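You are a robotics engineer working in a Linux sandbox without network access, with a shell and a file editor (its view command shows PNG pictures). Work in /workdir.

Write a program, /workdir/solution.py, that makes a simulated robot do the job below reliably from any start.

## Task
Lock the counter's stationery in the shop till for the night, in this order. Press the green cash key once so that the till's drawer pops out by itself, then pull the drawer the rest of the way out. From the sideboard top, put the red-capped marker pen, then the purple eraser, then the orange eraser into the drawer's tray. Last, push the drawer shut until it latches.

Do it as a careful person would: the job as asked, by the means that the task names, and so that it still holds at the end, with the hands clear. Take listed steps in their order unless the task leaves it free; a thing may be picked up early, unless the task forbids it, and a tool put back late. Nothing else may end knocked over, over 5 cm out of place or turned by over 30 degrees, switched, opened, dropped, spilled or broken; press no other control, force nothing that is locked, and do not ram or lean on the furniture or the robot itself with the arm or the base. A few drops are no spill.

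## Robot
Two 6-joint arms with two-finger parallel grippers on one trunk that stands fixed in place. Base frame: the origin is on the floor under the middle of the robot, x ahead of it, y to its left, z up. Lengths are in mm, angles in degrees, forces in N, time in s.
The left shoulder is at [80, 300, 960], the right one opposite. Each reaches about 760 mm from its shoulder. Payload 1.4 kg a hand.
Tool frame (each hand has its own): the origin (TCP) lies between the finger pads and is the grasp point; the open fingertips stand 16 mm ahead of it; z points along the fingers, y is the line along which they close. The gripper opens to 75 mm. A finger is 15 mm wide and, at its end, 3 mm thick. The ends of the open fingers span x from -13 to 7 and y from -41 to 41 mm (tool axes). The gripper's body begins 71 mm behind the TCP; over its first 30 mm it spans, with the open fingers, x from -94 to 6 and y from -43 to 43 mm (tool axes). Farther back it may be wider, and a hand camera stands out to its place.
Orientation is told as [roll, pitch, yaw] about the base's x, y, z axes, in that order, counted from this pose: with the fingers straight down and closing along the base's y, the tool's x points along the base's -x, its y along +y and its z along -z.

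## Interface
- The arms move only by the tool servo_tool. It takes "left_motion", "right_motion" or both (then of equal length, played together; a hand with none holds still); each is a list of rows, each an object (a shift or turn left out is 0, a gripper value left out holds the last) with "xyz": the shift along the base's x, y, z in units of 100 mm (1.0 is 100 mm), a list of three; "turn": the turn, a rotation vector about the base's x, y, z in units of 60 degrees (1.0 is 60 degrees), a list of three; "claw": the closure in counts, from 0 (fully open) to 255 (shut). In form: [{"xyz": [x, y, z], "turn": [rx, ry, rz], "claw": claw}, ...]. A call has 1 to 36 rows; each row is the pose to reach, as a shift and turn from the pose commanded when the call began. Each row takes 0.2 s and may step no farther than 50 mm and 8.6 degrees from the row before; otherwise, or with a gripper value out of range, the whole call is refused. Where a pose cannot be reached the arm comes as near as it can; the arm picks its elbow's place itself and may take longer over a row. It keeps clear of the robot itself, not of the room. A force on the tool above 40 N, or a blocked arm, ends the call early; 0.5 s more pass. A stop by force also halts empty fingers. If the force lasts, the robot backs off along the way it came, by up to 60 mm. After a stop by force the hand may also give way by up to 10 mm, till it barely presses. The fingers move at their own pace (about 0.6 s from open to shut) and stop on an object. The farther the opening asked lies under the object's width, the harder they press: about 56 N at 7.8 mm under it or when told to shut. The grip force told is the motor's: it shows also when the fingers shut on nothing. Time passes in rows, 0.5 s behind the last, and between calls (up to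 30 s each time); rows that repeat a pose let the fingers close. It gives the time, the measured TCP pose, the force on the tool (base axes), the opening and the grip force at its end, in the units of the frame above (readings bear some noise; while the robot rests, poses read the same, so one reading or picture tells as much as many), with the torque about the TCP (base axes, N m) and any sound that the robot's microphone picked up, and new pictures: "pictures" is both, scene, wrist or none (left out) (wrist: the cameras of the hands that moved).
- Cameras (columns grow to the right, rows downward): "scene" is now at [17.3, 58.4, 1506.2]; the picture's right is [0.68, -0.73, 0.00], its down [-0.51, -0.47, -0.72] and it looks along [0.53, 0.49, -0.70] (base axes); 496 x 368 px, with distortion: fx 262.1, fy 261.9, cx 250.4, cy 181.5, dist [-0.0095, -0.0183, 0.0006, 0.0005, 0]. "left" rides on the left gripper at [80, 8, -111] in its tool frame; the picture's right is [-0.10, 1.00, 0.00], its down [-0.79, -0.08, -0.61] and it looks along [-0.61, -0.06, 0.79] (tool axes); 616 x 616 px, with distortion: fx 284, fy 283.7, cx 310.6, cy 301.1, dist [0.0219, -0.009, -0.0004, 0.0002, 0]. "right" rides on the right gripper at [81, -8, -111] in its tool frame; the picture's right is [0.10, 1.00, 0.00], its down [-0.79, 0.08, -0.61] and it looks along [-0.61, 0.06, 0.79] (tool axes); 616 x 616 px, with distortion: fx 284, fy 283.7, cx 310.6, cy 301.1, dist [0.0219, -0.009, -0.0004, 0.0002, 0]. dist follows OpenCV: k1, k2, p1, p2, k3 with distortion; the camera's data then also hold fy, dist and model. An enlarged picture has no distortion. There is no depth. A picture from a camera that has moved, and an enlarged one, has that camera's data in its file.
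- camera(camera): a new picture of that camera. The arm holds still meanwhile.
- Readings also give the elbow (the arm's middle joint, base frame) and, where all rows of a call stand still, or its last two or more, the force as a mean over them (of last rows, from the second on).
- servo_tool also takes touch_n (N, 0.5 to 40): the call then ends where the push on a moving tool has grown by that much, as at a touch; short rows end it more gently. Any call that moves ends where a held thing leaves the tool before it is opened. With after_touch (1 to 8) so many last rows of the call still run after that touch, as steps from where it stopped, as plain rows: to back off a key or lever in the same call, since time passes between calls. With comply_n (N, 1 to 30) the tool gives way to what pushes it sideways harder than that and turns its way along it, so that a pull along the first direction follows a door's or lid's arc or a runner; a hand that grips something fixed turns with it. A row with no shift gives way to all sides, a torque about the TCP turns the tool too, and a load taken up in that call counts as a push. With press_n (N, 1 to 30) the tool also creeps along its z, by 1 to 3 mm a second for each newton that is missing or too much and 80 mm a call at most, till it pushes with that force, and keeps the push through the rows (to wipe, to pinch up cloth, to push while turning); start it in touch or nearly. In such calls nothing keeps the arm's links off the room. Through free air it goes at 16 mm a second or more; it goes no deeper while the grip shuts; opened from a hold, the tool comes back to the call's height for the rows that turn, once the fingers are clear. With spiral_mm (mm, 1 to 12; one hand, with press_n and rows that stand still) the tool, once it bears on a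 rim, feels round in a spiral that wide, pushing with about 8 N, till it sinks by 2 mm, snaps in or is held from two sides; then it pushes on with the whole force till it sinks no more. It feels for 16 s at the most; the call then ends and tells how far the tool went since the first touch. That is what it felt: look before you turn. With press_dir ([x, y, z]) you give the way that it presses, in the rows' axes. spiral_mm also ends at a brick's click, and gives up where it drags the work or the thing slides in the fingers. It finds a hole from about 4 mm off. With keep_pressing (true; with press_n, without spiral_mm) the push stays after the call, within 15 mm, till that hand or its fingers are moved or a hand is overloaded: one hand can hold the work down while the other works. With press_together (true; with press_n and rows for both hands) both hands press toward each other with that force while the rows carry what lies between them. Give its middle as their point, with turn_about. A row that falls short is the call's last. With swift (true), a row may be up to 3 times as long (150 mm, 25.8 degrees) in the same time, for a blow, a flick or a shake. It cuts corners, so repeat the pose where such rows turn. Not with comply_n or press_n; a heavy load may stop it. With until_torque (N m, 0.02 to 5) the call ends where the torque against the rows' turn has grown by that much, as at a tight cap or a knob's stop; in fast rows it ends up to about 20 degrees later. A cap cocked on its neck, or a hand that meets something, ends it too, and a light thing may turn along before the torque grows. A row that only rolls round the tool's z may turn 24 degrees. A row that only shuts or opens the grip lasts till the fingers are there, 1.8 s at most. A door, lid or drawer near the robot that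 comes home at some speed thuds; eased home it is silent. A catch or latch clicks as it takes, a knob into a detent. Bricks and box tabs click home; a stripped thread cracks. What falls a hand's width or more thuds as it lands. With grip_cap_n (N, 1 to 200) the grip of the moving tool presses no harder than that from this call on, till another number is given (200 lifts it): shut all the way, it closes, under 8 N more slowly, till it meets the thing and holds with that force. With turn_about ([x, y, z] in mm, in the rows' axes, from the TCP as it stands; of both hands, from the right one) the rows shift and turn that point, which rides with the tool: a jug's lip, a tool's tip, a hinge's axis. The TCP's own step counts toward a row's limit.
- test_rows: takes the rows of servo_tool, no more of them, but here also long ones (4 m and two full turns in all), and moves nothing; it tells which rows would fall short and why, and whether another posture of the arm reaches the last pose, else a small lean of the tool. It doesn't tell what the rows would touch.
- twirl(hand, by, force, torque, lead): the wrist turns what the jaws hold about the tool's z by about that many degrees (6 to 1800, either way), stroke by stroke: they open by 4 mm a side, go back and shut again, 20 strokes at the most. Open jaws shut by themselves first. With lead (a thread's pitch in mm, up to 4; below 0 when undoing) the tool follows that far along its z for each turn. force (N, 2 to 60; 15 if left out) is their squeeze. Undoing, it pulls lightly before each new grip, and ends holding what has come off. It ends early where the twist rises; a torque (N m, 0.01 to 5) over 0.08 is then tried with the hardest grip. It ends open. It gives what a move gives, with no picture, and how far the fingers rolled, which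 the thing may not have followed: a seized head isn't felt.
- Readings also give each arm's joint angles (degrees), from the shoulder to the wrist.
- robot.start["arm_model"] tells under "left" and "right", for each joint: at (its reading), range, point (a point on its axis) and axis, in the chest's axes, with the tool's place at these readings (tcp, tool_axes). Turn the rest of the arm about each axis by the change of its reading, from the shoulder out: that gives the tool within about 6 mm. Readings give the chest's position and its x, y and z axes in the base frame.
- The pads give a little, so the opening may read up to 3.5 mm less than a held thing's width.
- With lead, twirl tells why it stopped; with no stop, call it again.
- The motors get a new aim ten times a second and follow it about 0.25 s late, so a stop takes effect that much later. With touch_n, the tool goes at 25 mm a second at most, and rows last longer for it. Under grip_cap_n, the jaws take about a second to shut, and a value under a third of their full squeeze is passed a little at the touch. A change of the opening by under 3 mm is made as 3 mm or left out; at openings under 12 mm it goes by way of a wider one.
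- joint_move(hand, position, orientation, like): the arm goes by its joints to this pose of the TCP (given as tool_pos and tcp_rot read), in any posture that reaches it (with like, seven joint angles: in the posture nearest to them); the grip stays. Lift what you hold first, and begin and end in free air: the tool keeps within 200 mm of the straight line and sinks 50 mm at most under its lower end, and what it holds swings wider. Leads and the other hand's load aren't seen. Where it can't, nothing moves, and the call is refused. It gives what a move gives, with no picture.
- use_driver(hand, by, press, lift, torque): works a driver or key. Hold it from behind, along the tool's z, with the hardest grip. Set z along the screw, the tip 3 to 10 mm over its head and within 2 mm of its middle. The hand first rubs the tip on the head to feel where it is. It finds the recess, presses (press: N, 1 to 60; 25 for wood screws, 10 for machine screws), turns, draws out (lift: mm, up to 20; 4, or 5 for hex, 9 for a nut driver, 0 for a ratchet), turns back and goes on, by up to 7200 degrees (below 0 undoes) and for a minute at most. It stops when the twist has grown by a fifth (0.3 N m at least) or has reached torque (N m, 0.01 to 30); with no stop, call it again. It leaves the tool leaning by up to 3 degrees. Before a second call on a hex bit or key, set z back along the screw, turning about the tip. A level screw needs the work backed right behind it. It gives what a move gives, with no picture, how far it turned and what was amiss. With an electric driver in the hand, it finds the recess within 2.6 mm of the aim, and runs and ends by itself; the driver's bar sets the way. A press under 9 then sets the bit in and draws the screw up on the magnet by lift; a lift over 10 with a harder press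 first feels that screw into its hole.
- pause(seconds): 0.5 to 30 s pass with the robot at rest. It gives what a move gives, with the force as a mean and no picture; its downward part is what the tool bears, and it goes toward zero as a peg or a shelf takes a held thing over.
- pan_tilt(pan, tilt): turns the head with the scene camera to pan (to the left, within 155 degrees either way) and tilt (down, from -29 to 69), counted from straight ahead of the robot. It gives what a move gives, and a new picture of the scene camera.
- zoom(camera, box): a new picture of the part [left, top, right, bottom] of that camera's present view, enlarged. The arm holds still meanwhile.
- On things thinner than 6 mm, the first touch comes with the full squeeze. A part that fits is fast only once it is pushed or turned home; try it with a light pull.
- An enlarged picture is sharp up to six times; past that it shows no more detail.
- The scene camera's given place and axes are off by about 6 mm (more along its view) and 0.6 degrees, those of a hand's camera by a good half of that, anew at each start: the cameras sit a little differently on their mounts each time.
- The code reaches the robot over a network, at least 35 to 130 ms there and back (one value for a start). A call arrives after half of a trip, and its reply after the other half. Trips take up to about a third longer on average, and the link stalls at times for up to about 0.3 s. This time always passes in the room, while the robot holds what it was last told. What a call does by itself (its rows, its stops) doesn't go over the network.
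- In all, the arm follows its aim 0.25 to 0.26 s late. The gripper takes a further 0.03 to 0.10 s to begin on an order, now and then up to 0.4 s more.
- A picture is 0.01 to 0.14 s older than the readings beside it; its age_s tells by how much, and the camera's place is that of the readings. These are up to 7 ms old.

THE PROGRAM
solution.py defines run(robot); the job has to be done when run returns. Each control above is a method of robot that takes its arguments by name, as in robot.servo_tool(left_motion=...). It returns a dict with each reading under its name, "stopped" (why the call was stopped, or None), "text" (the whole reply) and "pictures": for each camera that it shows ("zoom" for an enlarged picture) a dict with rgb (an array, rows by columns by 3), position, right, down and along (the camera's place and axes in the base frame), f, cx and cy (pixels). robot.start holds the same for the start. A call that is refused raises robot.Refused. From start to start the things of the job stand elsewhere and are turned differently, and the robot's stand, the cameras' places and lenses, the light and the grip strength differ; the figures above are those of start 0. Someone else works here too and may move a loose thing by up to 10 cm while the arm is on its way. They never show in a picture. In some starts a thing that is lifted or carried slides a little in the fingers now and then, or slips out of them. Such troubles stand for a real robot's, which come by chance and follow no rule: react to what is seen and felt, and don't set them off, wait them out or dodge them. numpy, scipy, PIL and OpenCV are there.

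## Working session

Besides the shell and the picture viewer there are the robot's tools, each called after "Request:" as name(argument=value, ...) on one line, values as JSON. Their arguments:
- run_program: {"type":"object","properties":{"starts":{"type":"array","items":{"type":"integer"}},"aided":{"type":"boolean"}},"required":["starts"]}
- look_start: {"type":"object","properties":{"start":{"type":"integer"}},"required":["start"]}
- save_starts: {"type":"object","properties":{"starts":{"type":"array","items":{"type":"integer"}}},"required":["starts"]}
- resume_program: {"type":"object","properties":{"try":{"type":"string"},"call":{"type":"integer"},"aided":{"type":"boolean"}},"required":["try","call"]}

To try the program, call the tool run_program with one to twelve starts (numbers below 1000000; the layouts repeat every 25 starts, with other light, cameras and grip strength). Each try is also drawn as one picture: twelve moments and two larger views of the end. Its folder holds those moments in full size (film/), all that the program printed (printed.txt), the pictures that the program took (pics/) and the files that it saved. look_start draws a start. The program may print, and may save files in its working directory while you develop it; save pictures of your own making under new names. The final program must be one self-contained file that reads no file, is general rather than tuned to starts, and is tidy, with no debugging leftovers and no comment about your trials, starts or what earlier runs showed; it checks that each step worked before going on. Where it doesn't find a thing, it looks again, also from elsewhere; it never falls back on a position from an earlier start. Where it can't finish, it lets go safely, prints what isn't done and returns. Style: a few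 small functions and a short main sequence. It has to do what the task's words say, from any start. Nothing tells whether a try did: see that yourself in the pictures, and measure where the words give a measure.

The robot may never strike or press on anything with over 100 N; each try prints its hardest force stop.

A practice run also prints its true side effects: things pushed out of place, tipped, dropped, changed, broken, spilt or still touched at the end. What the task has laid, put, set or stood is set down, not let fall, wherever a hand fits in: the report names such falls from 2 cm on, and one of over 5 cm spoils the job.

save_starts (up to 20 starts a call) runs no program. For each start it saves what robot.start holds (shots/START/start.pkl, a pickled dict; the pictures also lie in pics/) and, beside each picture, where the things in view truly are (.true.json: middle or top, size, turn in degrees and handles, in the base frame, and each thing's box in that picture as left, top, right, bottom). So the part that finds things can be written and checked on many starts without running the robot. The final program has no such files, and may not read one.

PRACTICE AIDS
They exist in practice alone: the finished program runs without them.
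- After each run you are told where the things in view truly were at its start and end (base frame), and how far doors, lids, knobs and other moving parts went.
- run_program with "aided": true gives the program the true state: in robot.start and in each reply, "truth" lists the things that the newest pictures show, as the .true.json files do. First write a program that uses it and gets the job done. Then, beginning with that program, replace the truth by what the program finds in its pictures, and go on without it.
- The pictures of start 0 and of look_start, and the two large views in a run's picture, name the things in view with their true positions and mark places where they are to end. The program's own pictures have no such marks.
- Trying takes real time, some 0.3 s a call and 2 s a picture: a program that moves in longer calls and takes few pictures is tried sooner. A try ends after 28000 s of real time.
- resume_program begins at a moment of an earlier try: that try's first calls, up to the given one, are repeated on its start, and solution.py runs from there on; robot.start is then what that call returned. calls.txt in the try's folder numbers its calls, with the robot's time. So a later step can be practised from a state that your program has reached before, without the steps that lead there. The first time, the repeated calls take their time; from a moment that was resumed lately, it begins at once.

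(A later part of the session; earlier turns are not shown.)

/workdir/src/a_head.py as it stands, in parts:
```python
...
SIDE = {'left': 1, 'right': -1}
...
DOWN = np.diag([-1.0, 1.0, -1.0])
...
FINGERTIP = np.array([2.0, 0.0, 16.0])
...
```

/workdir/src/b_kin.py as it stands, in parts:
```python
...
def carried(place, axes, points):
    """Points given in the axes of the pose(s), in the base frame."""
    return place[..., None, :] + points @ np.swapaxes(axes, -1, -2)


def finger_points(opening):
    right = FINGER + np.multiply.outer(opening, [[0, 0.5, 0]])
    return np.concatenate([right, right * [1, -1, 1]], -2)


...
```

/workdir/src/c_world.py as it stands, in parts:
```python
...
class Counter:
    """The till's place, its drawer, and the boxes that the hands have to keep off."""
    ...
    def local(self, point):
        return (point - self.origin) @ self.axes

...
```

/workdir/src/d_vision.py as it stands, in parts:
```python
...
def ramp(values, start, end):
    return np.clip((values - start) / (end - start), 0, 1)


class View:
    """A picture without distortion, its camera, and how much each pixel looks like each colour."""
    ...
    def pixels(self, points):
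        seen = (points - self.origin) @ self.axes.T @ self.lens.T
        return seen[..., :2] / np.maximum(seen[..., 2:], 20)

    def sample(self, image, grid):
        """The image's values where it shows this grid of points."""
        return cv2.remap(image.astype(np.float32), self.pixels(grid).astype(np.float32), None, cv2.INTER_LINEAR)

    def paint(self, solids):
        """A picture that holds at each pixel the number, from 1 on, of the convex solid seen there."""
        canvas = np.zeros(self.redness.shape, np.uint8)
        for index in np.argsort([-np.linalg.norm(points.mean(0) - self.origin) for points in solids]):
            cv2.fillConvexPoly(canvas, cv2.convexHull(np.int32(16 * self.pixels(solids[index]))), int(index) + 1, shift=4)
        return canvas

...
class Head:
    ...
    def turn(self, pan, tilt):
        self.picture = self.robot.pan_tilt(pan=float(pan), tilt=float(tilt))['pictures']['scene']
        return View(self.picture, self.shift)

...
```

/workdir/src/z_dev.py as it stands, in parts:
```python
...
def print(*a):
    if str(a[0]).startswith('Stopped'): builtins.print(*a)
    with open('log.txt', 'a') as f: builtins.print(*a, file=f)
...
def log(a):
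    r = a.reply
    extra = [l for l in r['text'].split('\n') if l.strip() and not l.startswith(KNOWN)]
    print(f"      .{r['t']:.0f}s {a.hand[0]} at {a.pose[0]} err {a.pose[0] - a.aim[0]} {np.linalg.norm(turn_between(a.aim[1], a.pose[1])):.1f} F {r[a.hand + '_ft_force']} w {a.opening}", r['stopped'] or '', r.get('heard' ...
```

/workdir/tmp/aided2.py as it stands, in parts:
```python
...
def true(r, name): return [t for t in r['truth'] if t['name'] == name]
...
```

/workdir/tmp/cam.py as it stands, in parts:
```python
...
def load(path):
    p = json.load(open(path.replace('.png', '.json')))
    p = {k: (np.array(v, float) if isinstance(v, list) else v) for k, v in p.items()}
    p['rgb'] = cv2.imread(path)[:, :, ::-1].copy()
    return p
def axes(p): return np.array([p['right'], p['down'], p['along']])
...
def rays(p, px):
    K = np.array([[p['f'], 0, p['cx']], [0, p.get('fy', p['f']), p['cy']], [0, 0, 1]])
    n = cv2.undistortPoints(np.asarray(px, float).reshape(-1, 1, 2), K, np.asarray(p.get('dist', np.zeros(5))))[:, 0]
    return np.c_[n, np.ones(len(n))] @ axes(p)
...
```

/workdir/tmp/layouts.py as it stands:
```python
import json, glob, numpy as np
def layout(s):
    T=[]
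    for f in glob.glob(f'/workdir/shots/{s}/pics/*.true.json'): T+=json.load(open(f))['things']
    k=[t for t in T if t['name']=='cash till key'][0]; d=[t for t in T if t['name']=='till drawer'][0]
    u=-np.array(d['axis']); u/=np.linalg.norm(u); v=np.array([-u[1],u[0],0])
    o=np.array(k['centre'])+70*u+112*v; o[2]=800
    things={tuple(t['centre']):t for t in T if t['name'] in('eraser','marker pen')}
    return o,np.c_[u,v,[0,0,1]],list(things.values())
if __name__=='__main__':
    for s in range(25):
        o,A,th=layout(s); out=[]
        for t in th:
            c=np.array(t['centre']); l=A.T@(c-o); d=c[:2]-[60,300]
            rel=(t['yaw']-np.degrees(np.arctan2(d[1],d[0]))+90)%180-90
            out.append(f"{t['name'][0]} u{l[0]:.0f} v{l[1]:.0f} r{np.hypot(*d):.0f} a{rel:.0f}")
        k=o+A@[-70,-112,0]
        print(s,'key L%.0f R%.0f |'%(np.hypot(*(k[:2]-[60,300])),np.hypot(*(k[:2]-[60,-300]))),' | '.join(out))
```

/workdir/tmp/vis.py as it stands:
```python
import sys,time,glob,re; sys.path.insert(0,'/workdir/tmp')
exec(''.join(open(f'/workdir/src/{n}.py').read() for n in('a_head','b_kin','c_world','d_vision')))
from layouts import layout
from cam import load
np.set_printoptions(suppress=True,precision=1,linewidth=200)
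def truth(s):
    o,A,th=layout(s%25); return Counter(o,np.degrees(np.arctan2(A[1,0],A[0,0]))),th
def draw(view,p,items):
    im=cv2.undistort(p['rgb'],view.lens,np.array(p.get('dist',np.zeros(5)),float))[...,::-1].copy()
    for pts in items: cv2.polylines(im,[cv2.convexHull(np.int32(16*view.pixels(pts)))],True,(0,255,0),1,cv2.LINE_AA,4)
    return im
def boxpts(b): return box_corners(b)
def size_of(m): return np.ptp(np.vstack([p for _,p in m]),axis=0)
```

View /workdir/tmp/g.png

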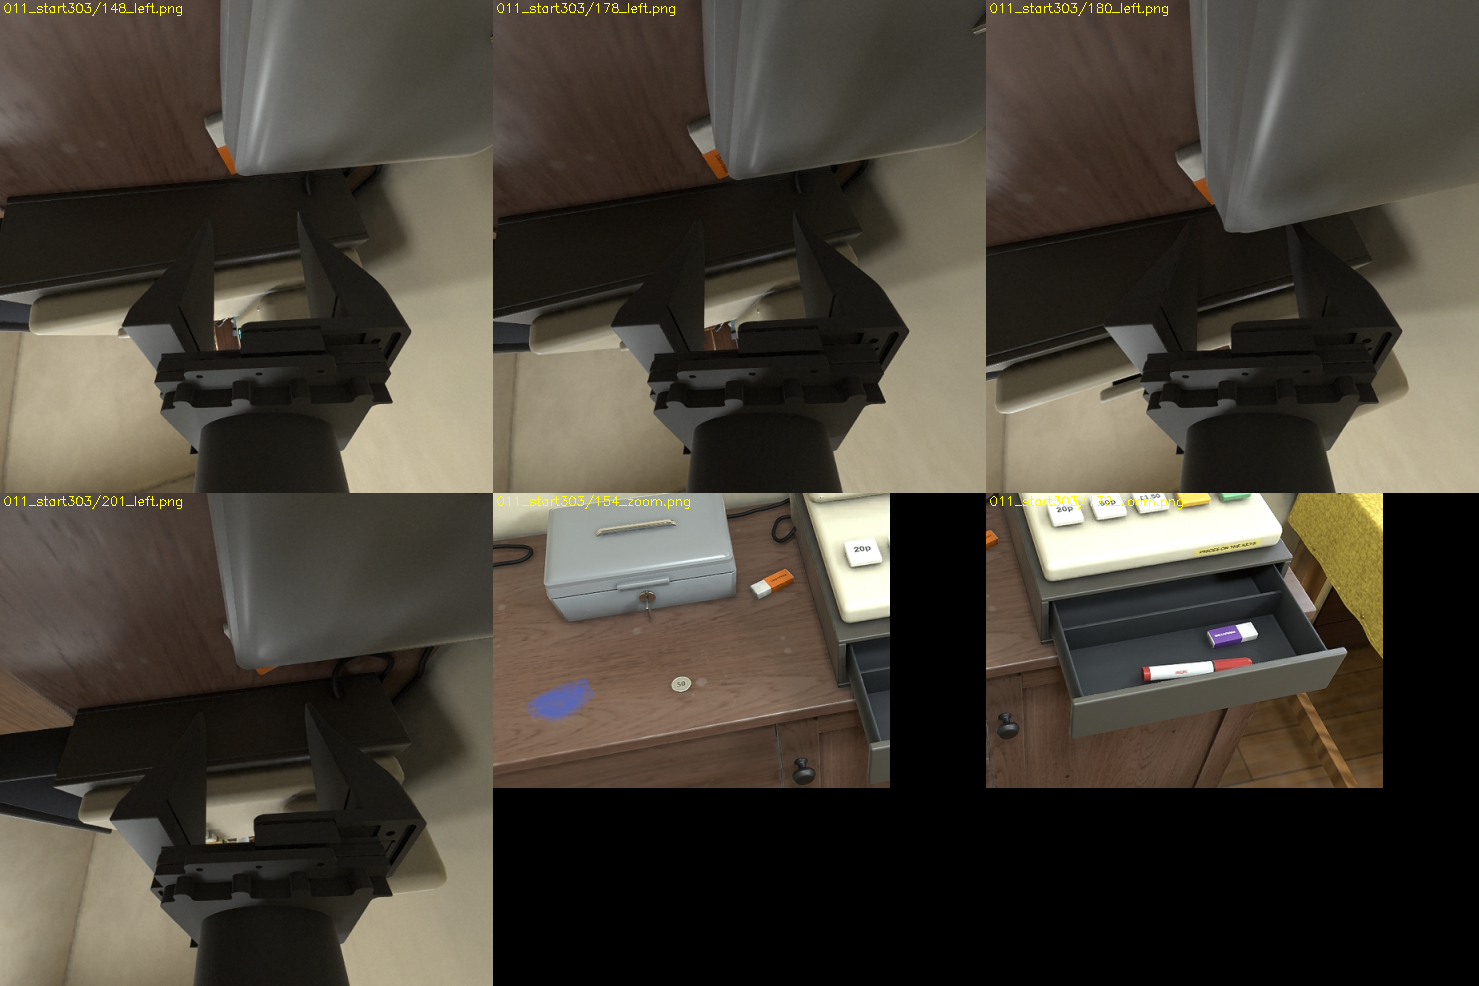

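```bash
cd /workdir
cat > tmp/t.py <<'E'
exec(open('/workdir/tmp/vis.py').read())
import json
def tool_view(p,hand):
    v=View(p); s=SIDE[hand]
    v.origin=np.array([80,8*s,-111.]); v.axes=np.array([[-.0998*s,.995,0],[-.787,-.079*s,-.612],[-.609,-.061*s,.791]])
    return v
def match(v,red):
    pts=finger_points(75.); solids=[]
    for half in np.split(pts,2):
        h=half[:8]; inner=h.copy(); inner[:,1]=np.sign(h[0,1])*37.5
        solids.append(np.vstack([h,inner,half[8:10]]))
    mask=np.float32(v.paint(solids)>0)
    (l,t),(r,b)=np.int32(np.sort(v.pixels(pts[[0,16]]),axis=0))+[[-35,-15],[35,45]]
    R=14
    score=cv2.matchTemplate(-red[t-R:b+R,l-R:r+R],mask[t:b,l:r],cv2.TM_CCOEFF_NORMED)
    _,best,_,at=cv2.minMaxLoc(score); return np.array(at)-R,best,mask
ims=[];out=[]
for hand in SIDE:
  for d in sorted(glob.glob('/workdir/shots/*'),key=lambda d:int(d.split('/')[-1]))[:25]:
    p=load(glob.glob(d+f'/pics/*_{hand}.png')[0]); v=tool_view(p,hand)
    sh,best,mask=match(v,np.minimum(v.redness,0.2)); out.append(f'{sh}{best:.2f}')
    im=cv2.undistort(p['rgb'],v.lens,np.array(p['dist'],float))[...,::-1].copy(); im=np.uint8(255*(im/255)**0.6)
    cs,_=cv2.findContours(np.uint8(np.roll(mask,sh[::-1],(0,1))),cv2.RETR_EXTERNAL,cv2.CHAIN_APPROX_NONE)
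    for c in cs: im[c[:,0,1],c[:,0,0]]=(0,255,0)
    ims.append(im[235:345,190:430])
print(*out)
cv2.imwrite('/workdir/tmp/g.png',np.vstack([np.hstack(ims[i:i+5]) for i in range(0,50,5)]))
E
python3 tmp/t.py
```

```text
[ 3 14]0.90 [1 3]0.87 [ 3 13]0.86 [ 4 14]0.85 [-2  4]0.85 [-4  5]0.86 [ 3 11]0.70 [-4 -5]0.80 [ 2 -1]0.89 [-8 14]0.82 [-9 11]0.88 [ 2 -2]0.71 [-5  9]0.84 [-1 -1]0.89 [-1 13]0.86 [4 7]0.86 [-5  4]0.89 [-2 14]0.82 [-5  9]0.84 [-1 11]0.90 [-2 14]0.90 [ 0 14]0.83 [-3 -1]0.80 [1 9]0.87 [-2  3]0.86 [ 9 13]0.84 [-4  8]0.88 [-5 13]0.86 [ 3 14]0.76 [-1 14]0.70 [0 8]0.87 [-1  5]0.91 [-2  2]0.80 [ 0 -5]0.88 [-5 -2]0.89 [-2 14]0.89 [ 3 14]0.78 [-6  5]0.84 [6 6]0.85 [-7 10]0.84 [5 8]0.88 [6 9]0.85 [5 4]0.90 [ 3 -1]0.73 [0 4]0.84 [-2  4]0.87 [-8  8]0.77 [-1 11]0.88 [-3  4]0.78 [10 14]0.78
```

View /workdir/tmp/g.png

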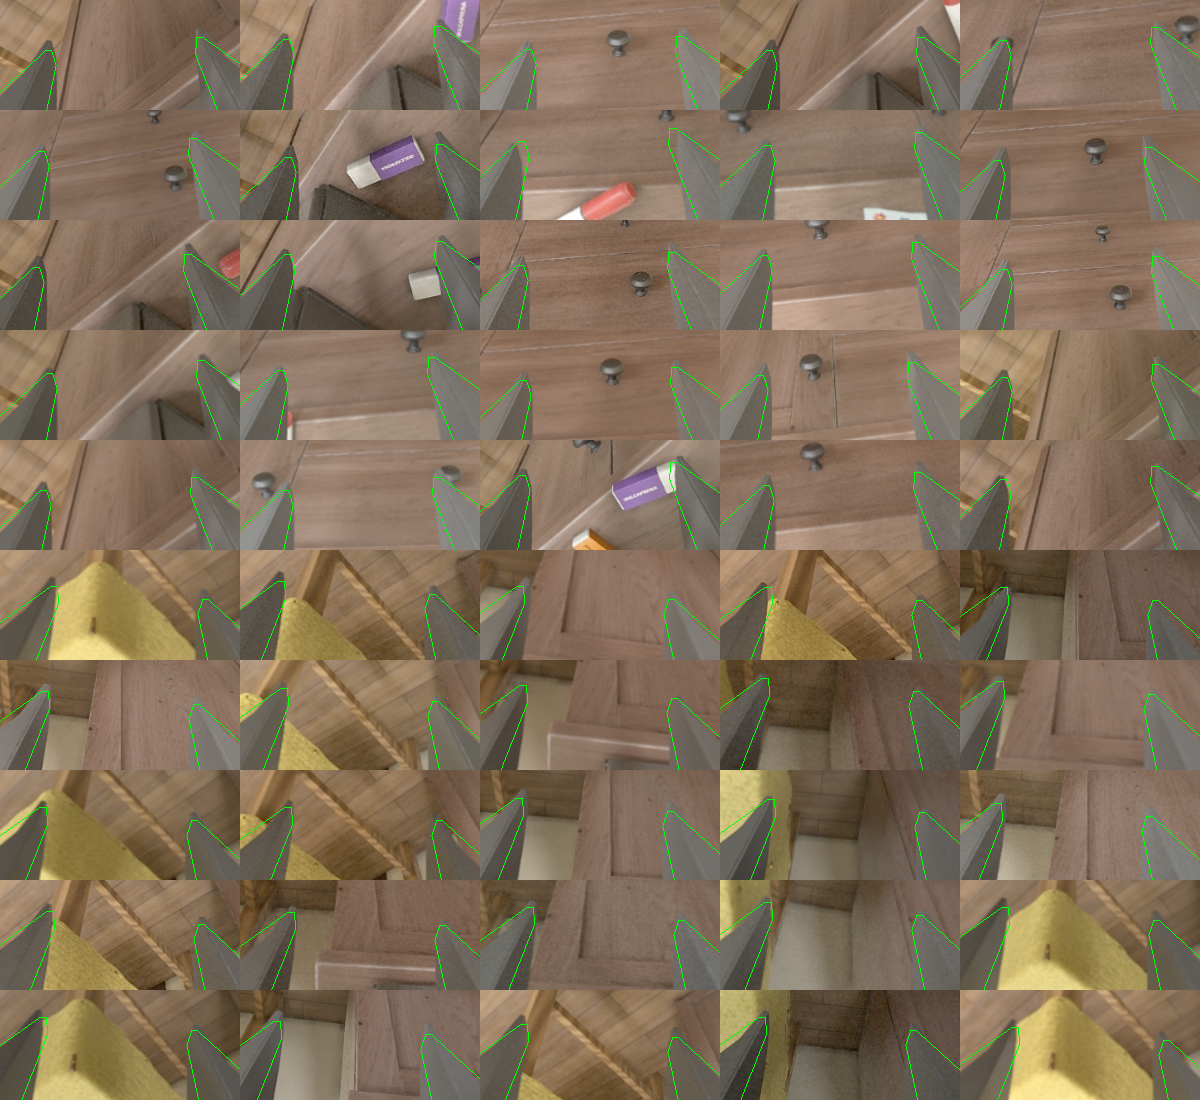

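```bash
cd /workdir; cat > tmp/t2.py <<'E'
exec(open('/workdir/tmp/vis.py').read())
def tool_view(p,hand):
    v=View(p); s=SIDE[hand]
    v.origin=np.array([80,8*s,-111.]); v.axes=np.array([[-.0998*s,.995,0],[-.787,-.079*s,-.612],[-.609,-.061*s,.791]])
    rgb=cv2.undistort(p['rgb'],v.lens,np.array(p['dist'],float)).astype(np.float32)/255
    v.sat=cv2.cvtColor(cv2.GaussianBlur(rgb,(0,0),0.7),cv2.COLOR_RGB2HSV)[...,1]
    return v
F=[(h,f) for h in SIDE for f in sorted(glob.glob(f'/workdir/shots/*/pics/000_{h}.png')+glob.glob(f'/workdir/runs/01*/pics/000_{h}.png'))]
y,z=np.meshgrid(np.arange(-75,75.1,0.5),np.arange(36,-40,-0.5))
G=[]
for h,f in F:
    v=tool_view(load(f),h); G.append(v.sample(v.sat,np.stack([6+0*y,y,z],-1)))
G=np.array(G); print(G.shape)
def grey(g):
    lo=np.percentile(g[80:130],12); return 1-ramp(g,lo+0.03,lo+0.15)
M=np.float32([grey(g) for g in G]); T=M.mean(0)
for it in range(4):
    S=[];B=[]
    for m in M:
        sc=cv2.matchTemplate(m,np.float32(T[24:100,20:-20]),cv2.TM_CCOEFF_NORMED); _,b,_,at=cv2.minMaxLoc(sc); S.append(np.array(at)-[20,24]); B.append(b)
    S=np.array(S); c=np.round(S.mean(0)).astype(int)
    T=np.mean([np.roll(m,(c-s)[::-1],(0,1)) for m,s in zip(M,S)],0)
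print(S.mean(0),S.std(0)/2,np.sort(B)[:10].round(2)*100)
T2=(T+T[:,::-1])/2
for r in range(34,110,6):
    k=np.where(T2[r,150:]>0.5)[0]; print(z[r,0],(y[0,150+k[0]]-37.5,y[0,150+k[-1]]-37.5) if len(k) else '')
cv2.imwrite('/workdir/tmp/g.png',cv2.resize(np.uint8(255*T),None,fx=3,fy=3))
E
python3 tmp/t2.py
```

```text
(86, 152, 301)
[0.2 1.2] [2.1 6.4] [58. 64. 66. 66. 66. 67. 68. 68. 68. 69.]
19.0 
16.0 
13.0 
10.0 (np.float64(-0.5), np.float64(3.0))
7.0 (np.float64(-1.0), np.float64(3.5))
4.0 (np.float64(-2.0), np.float64(4.0))
1.0 (np.float64(-2.5), np.float64(4.5))
-2.0 (np.float64(-3.5), np.float64(5.0))
-5.0 (np.float64(-3.5), np.float64(6.0))
-8.0 (np.float64(-4.0), np.float64(6.5))
-11.0 (np.float64(-4.5), np.float64(7.0))
-14.0 (np.float64(-5.0), np.float64(8.0))
-17.0 (np.float64(-5.5), np.float64(9.5))
```

```bash
cd /workdir; cat > tmp/t.py <<'E'
exec(open('/workdir/tmp/t2.py').read().split("y,z=np.mesh")[0])
TIP=np.array([(x,y+37.5,z) for x,t,z in((3,3,15),(-5,3,15),(6,9,-20),(-42,9,-20)) for y in(0,t)],float)
def match(v,img):
    mask=np.float32(v.paint([TIP,TIP*[1,-1,1]])>0)
    x,y=np.int32(v.pixels(FINGERTIP)); R=16
    score=cv2.matchTemplate(img[y-20-R:y+40+R,x-110-R:x+110+R],mask[y-20:y+40,x-110:x+110],cv2.TM_CCOEFF_NORMED)
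    _,best,_,at=cv2.minMaxLoc(score); return np.array(at)-R,best,mask
ims=[];out=[]
for h,f in F:
    p=load(f); v=tool_view(p,h)
    a,ba,mask=match(v,-np.minimum(v.sat,0.3)); b,bb,_=match(v,-np.minimum(v.redness,0.2)); out.append([*a,ba*100,*b,bb*100])
    im=cv2.undistort(p['rgb'],v.lens,np.array(p['dist'],float))[...,::-1].copy(); im=np.uint8(255*(im/255)**0.6)
    cs,_=cv2.findContours(np.uint8(np.roll(mask,a[::-1],(0,1))),cv2.RETR_EXTERNAL,cv2.CHAIN_APPROX_NONE)
    for c in cs: im[c[::2,0,1],c[::2,0,0]]=(0,255,0)
    ims.append(im[245:325,200:420])
out=np.array(out); print(out.mean(0),out.std(0),out.min(0)); print(np.sort(abs(out[:,:2]-out[:,3:5]).max(1))[-20:])
o=np.argsort(out[:,2])[:24]; print(out[o,2].round())
cv2.imwrite('/workdir/tmp/g.png',cv2.resize(np.vstack([np.hstack([ims[j] for j in o[i:i+4]]) for i in range(0,24,4)]),None,fx=1.5,fy=1.5))
E
python3 tmp/t.py
```

```text
[ 0.8 -0.9 73.2  0.2 -2.3 86.2] [ 5.4  6.5 14.5  4.4  6.   6.2] [-12.  -14.   35.1 -11.  -16.   66.2]
[ 2.  2.  2.  2.  2.  2.  2.  2.  2.  2.  4.  4.  4.  4.  4.  7.  7.  8. 11. 11.]
[35. 39. 40. 41. 42. 46. 46. 47. 48. 53. 54. 54. 55. 57. 57. 59. 59. 62. 62. 63. 65. 66. 66. 66.]
```

View /workdir/tmp/g.png

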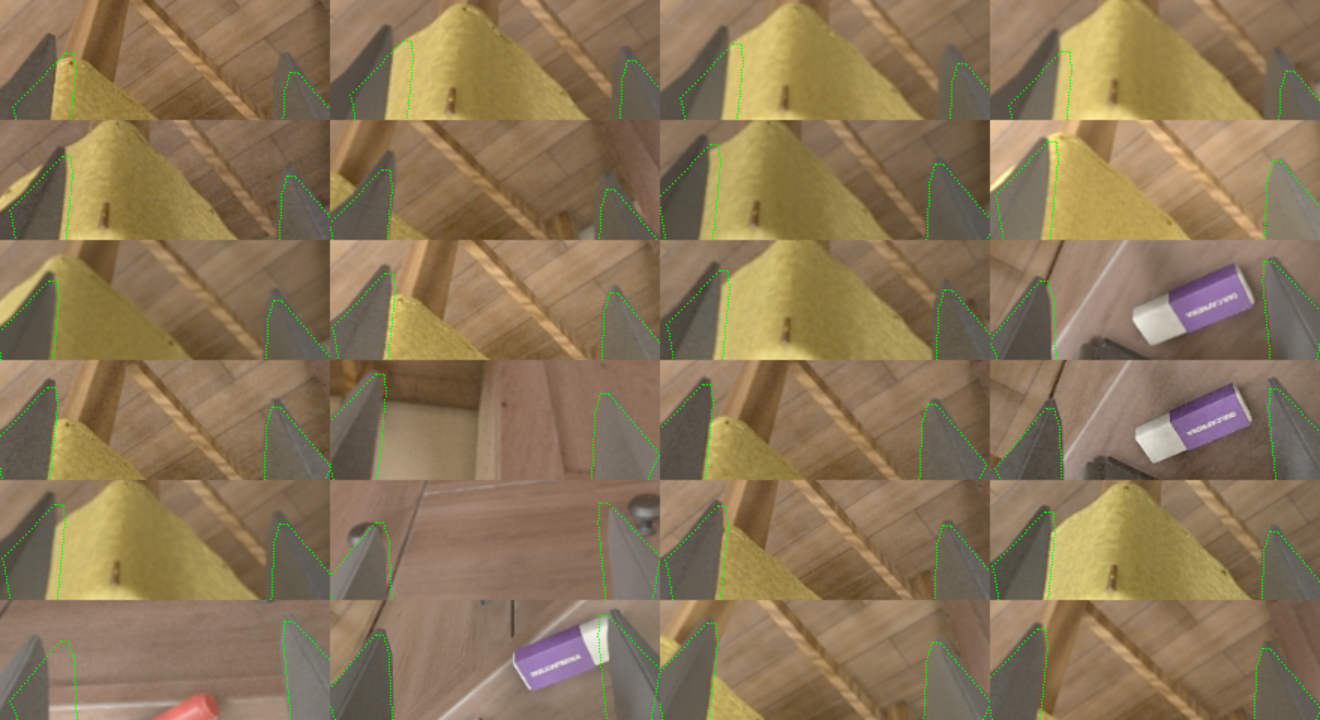

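```bash
cd /workdir; cat > tmp/t.py <<'E'
exec(open('/workdir/tmp/t2.py').read().split("y,z=np.mesh")[0])
TIP=np.array([(x,y+37.5,z) for x,t,z in((3,3,15),(-5,3,15),(6,9,-20),(-42,9,-20)) for y in(0,t)],float)
def match(v,img):
    mask=np.float32(v.paint([TIP,TIP*[1,-1,1]])>0)
    x,y=np.int32(v.pixels(FINGERTIP)); R=18
    score=cv2.matchTemplate(np.float32(img[y-20-R:y+40+R,x-110-R:x+110+R]),mask[y-20:y+40,x-110:x+110],cv2.TM_CCOEFF_NORMED)
    _,best,_,at=cv2.minMaxLoc(score); return np.array(at)-R,best,mask
ims=[];out=[]
for h,f in F:
    p=load(f); v=tool_view(p,h)
    rgb=cv2.GaussianBlur(cv2.undistort(p['rgb'],v.lens,np.array(p['dist'],float)).astype(np.float32),(0,0),0.7)
    ch=np.log(rgb+5); ch-=ch.mean(-1,keepdims=True)
    own=np.median(ch[v.paint([TIP,TIP*[1,-1,1]])>0],axis=0)
    like=ramp(np.linalg.norm(ch-own,axis=-1),0.2,0.05)
    a,ba,mask=match(v,like); b,bb,_=match(v,-np.minimum(v.redness,0.2)); c,bc,_=match(v,-np.minimum(v.sat,0.3)); out.append([*a,ba*100,*b,bb*100,*c,bc*100])
    im=cv2.undistort(p['rgb'],v.lens,np.array(p['dist'],float))[...,::-1].copy(); im=np.uint8(255*(im/255)**0.6)
    cs,_=cv2.findContours(np.uint8(np.roll(mask,a[::-1],(0,1))),cv2.RETR_EXTERNAL,cv2.CHAIN_APPROX_NONE)
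    for c in cs: im[c[::2,0,1],c[::2,0,0]]=(0,255,0)
    ims.append(im[245:325,200:420])
out=np.array(out); print(out.mean(0),out.std(0),out.min(0),sep='\n')
o=np.argsort(out[:,2])[:16]; print(out[o,2].round())
cv2.imwrite('/workdir/tmp/g.png',cv2.resize(np.vstack([np.hstack([ims[j] for j in o[i:i+4]]) for i in range(0,16,4)]),None,fx=1.5,fy=1.5))
E
python3 tmp/t.py
```

```text
[-0.3 -2.9 85.6  0.2 -2.3 86.2  0.9 -0.8 73.2]
[ 4.1  7.1 10.1  4.4  6.1  6.1  5.6  6.7 14.5]
[-11.  -16.   48.6 -11.  -17.   66.2 -12.  -14.   36.3]
[49. 52. 60. 65. 67. 68. 69. 69. 70. 71. 74. 74. 74. 75. 76. 76.]
```

View /workdir/tmp/g.png

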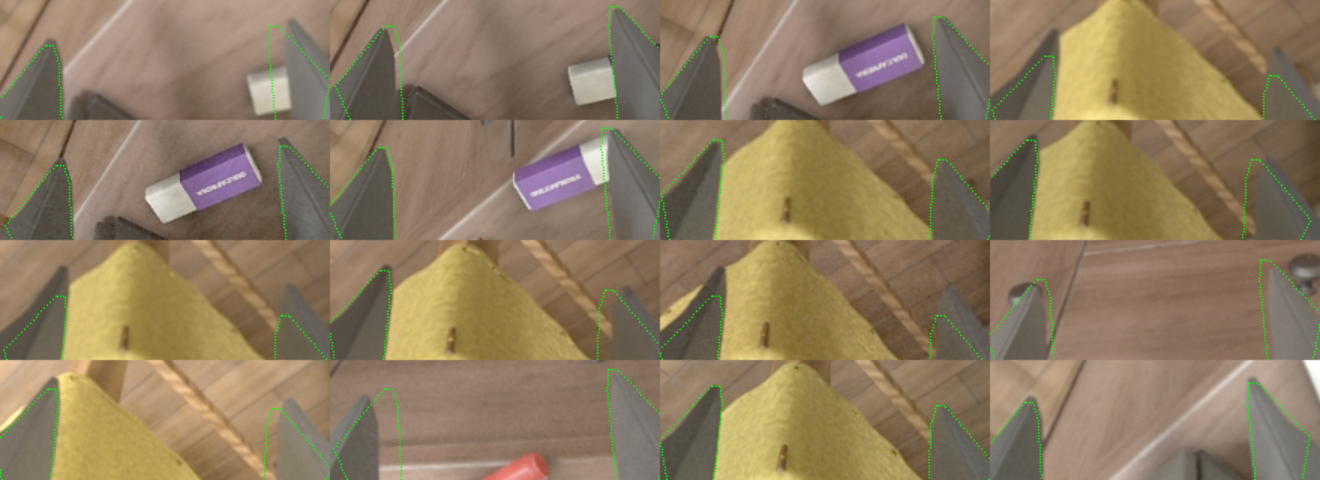

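```bash
cd /workdir; cat > tmp/t.py <<'E'
exec(open('/workdir/tmp/vis.py').read())
import pickle
TIP=np.array([(x,y+37.5,z) for x,t,z in((3,3,15),(-5,3,15),(6,9,-20),(-42,9,-20)) for y in(0,t)],float)
def match(v,img,pose,tip):
    mask=np.float32(v.paint([carried(*pose,tip)])>0)
    x,y=np.int32(v.pixels(carried(*pose,tip)[0])); R=12
    score=cv2.matchTemplate(np.float32(img[y-20-R:y+40+R,x-35-R:x+35+R]),mask[y-20:y+40,x-35:x+35],cv2.TM_CCOEFF_NORMED)
    _,best,_,at=cv2.minMaxLoc(score); return np.array(at)-R,best,mask
out=[];cams=[];ims=[]
for f in sorted(glob.glob('/workdir/shots/*/start.pkl')):
    S=pickle.load(open(f,'rb'))
    for h in SIDE:
        p=S['pictures'][h]; v=View(p)
        pose=np.array(S[h+'_tool_pos']),Rotation.from_euler('xyz',S[h+'_tcp_rot'],degrees=True).as_matrix()@DOWN
        cams.append([*((v.origin-pose[0])@pose[1]*[1,SIDE[h],1]),*(100*v.axes[2]@pose[1]),p['f']])
        a,ba,m1=match(v,-np.minimum(v.redness,0.2),pose,TIP); b,bb,m2=match(v,-np.minimum(v.redness,0.2),pose,TIP*[1,-1,1])
        out.append([*a,*b,ba*100,bb*100])
cams=np.array(cams); print(cams.mean(0),cams.std(0),cams.min(0),cams.max(0),sep='\n')
out=np.array(out); g=out[out[:,4:].min(1)>85]; print(len(g),g.mean(0),g.std(0),(g[:,:2]-g[:,2:4]).std(0),sep='\n'); print(g[:,:4].T.astype(int))
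E
python3 tmp/t.py
```

```text
[  80.5    7.9 -110.8  -60.9   -0.    79.1  284. ]
[0.8 0.7 0.4 0.1 6.  0.1 0. ]
[  78.9    6.4 -111.5  -61.1   -6.2   78.9  284. ]
[  82.8    9.3 -109.6  -60.8    6.1   79.2  284. ]
38
[ 1.3 -2.2 -3.2 -1.4 93.7 91.3]
[3.9 5.4 4.2 6.  3.  3.2]
[4.3 3. ]
[[  4   8   4  -4  -7  -1   6  -4  -2   2   1  -4   6   9   0   1   5  -4   2   2   5  -4   0  -1   3   2   4   5   4  -1   0   2   4   5   4   4  -8  -1]
 [  4   2  -5  -1   2   4 -12  -1  -8 -12   2  -1  -2  -5  -2   8  -9  -4   2 -10   5   3   5  -3  -1  -2  -3   5   3  -5   1  -4  -6  -8 -10 -12   5  -7]
 [  0   3  -3 -10 -10  -4  -3  -8  -1  -4  -1   0   0   2  -9  -4   5  -4  -5  -3  -1  -3  -5 -10  -5  -2  -8   4   3  -6   1   2  -2 -12  -1  -8  -4  -4]
 [  6  10  -3  -2   0  -3  -9  -2  -8 -11   3  -2   3   0  -4   7 -10  -5   4  -7   7   0   6  -3   1   0  -1  12   7  -4  -1  -1  -6 -10  -8 -12   0  -9]]
```

```bash
cd /workdir; cat > tmp/t.py <<'E'
exec(open('/workdir/tmp/vis.py').read())
from cam import rays
d='/workdir/runs/011_start300/pics/'
A,B=load(d+'149_left.png'),load(d+'151_left.png')
ims=[cv2.resize(np.uint8(255*(p['rgb'][r:r+140,260:420,::-1]/255)**0.55),None,fx=4,fy=4,interpolation=cv2.INTER_CUBIC) for p,r in((A,130),(B,150))]
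cv2.imwrite('/workdir/tmp/g.png',np.hstack(ims))
E
python3 tmp/t.py
```

```text
(no output)
```

View /workdir/tmp/g.png

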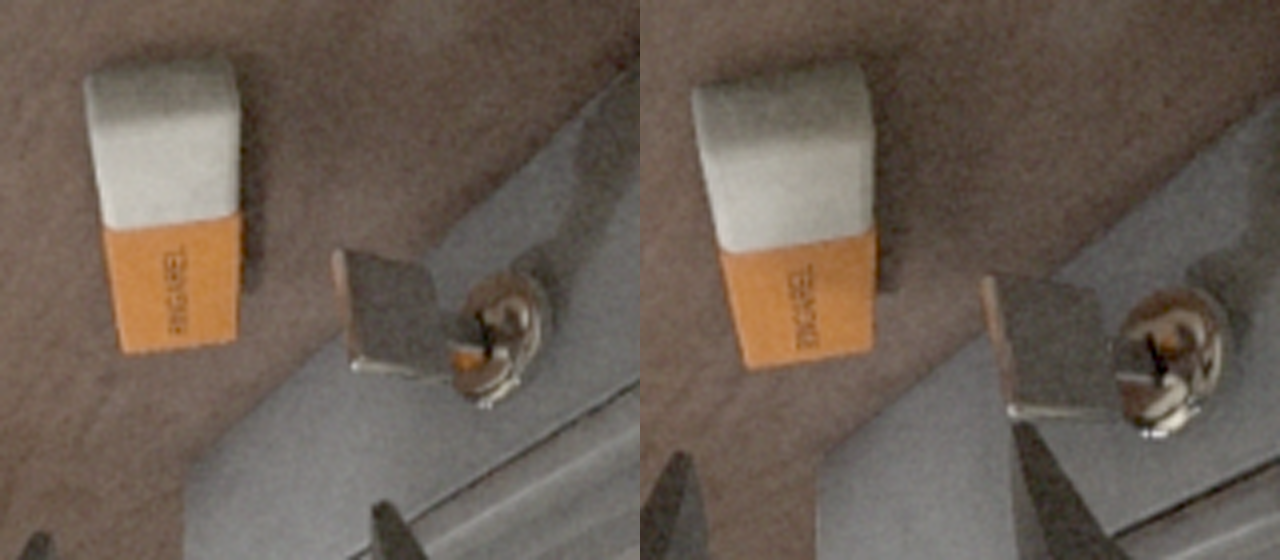

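```bash
cd /workdir; cat > tmp/t.py <<'E'
exec(open('/workdir/tmp/vis.py').read())
from cam import rays
d='/workdir/runs/011_start300/pics/'
A,B=load(d+'149_left.png'),load(d+'151_left.png')
c=Counter(np.array([636.5+7.5,391.7+9.3,800]),45.13)
def tri(a,b):
    ra,rb=rays(A,[a])[0],rays(B,[b])[0]; t=np.linalg.lstsq(np.c_[ra,-rb],B['position']-A['position'],rcond=None)[0]
    return c.local((A['position']+ra*t[0]+B['position']+rb*t[1])/2-[4.1,-5.8,-3.3])
print('top corner',tri((349,221.5),(353.5,252.7)),'bottom',tri((344.5,193),(347,219.3)),'lock',tri((381,215),(390,240)))
print('eraser',tri((320.2,183.2),(319.2,207.5)), c.local(np.array([361.6,636.7,806])+turn('Z',166)@[8,-11.3,5.5]))
import json
for s in (0,3,4):
  for f in glob.glob(f'/workdir/shots/{s}/pics/*.true.json'):
    for t in json.load(open(f))['things']:
        if 'cash box' in t['name']: print(s,t['name'],truth(s)[0].local(np.array(t['centre'])),t.get('size'))
E
python3 tmp/t.py
```

```text
top corner [-14.3 387.9  42.6] bottom [-14.9 388.9  22.8] lock [ 17.6 386.2  31.3]
eraser [-25.6 379.5  11.3] [-26.6 379.1  11.5]
3 cash box lid [ 96.9 390.   76. ] None
3 cash box [ 99.7 390.   26. ] [250.0, 168.0, 53.0]
3 cash box lid [ 96.9 390.   76. ] None
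3 cash box [ 99.7 390.   26. ] [250.0, 168.0, 53.0]
3 cash box lid [ 96.9 390.   76. ] None
3 cash box [ 99.7 390.   26. ] [250.0, 168.0, 53.0]
4 cash box lid [ 98. 390.  76.] None
4 cash box [100. 390.  26.] [250.0, 168.0, 53.0]
4 cash box lid [ 98. 390.  76.] None
4 cash box [100. 390.  26.] [250.0, 168.0, 53.0]
4 cash box lid [ 98. 390.  76.] None
4 cash box [100. 390.  26.] [250.0, 168.0, 53.0]
```

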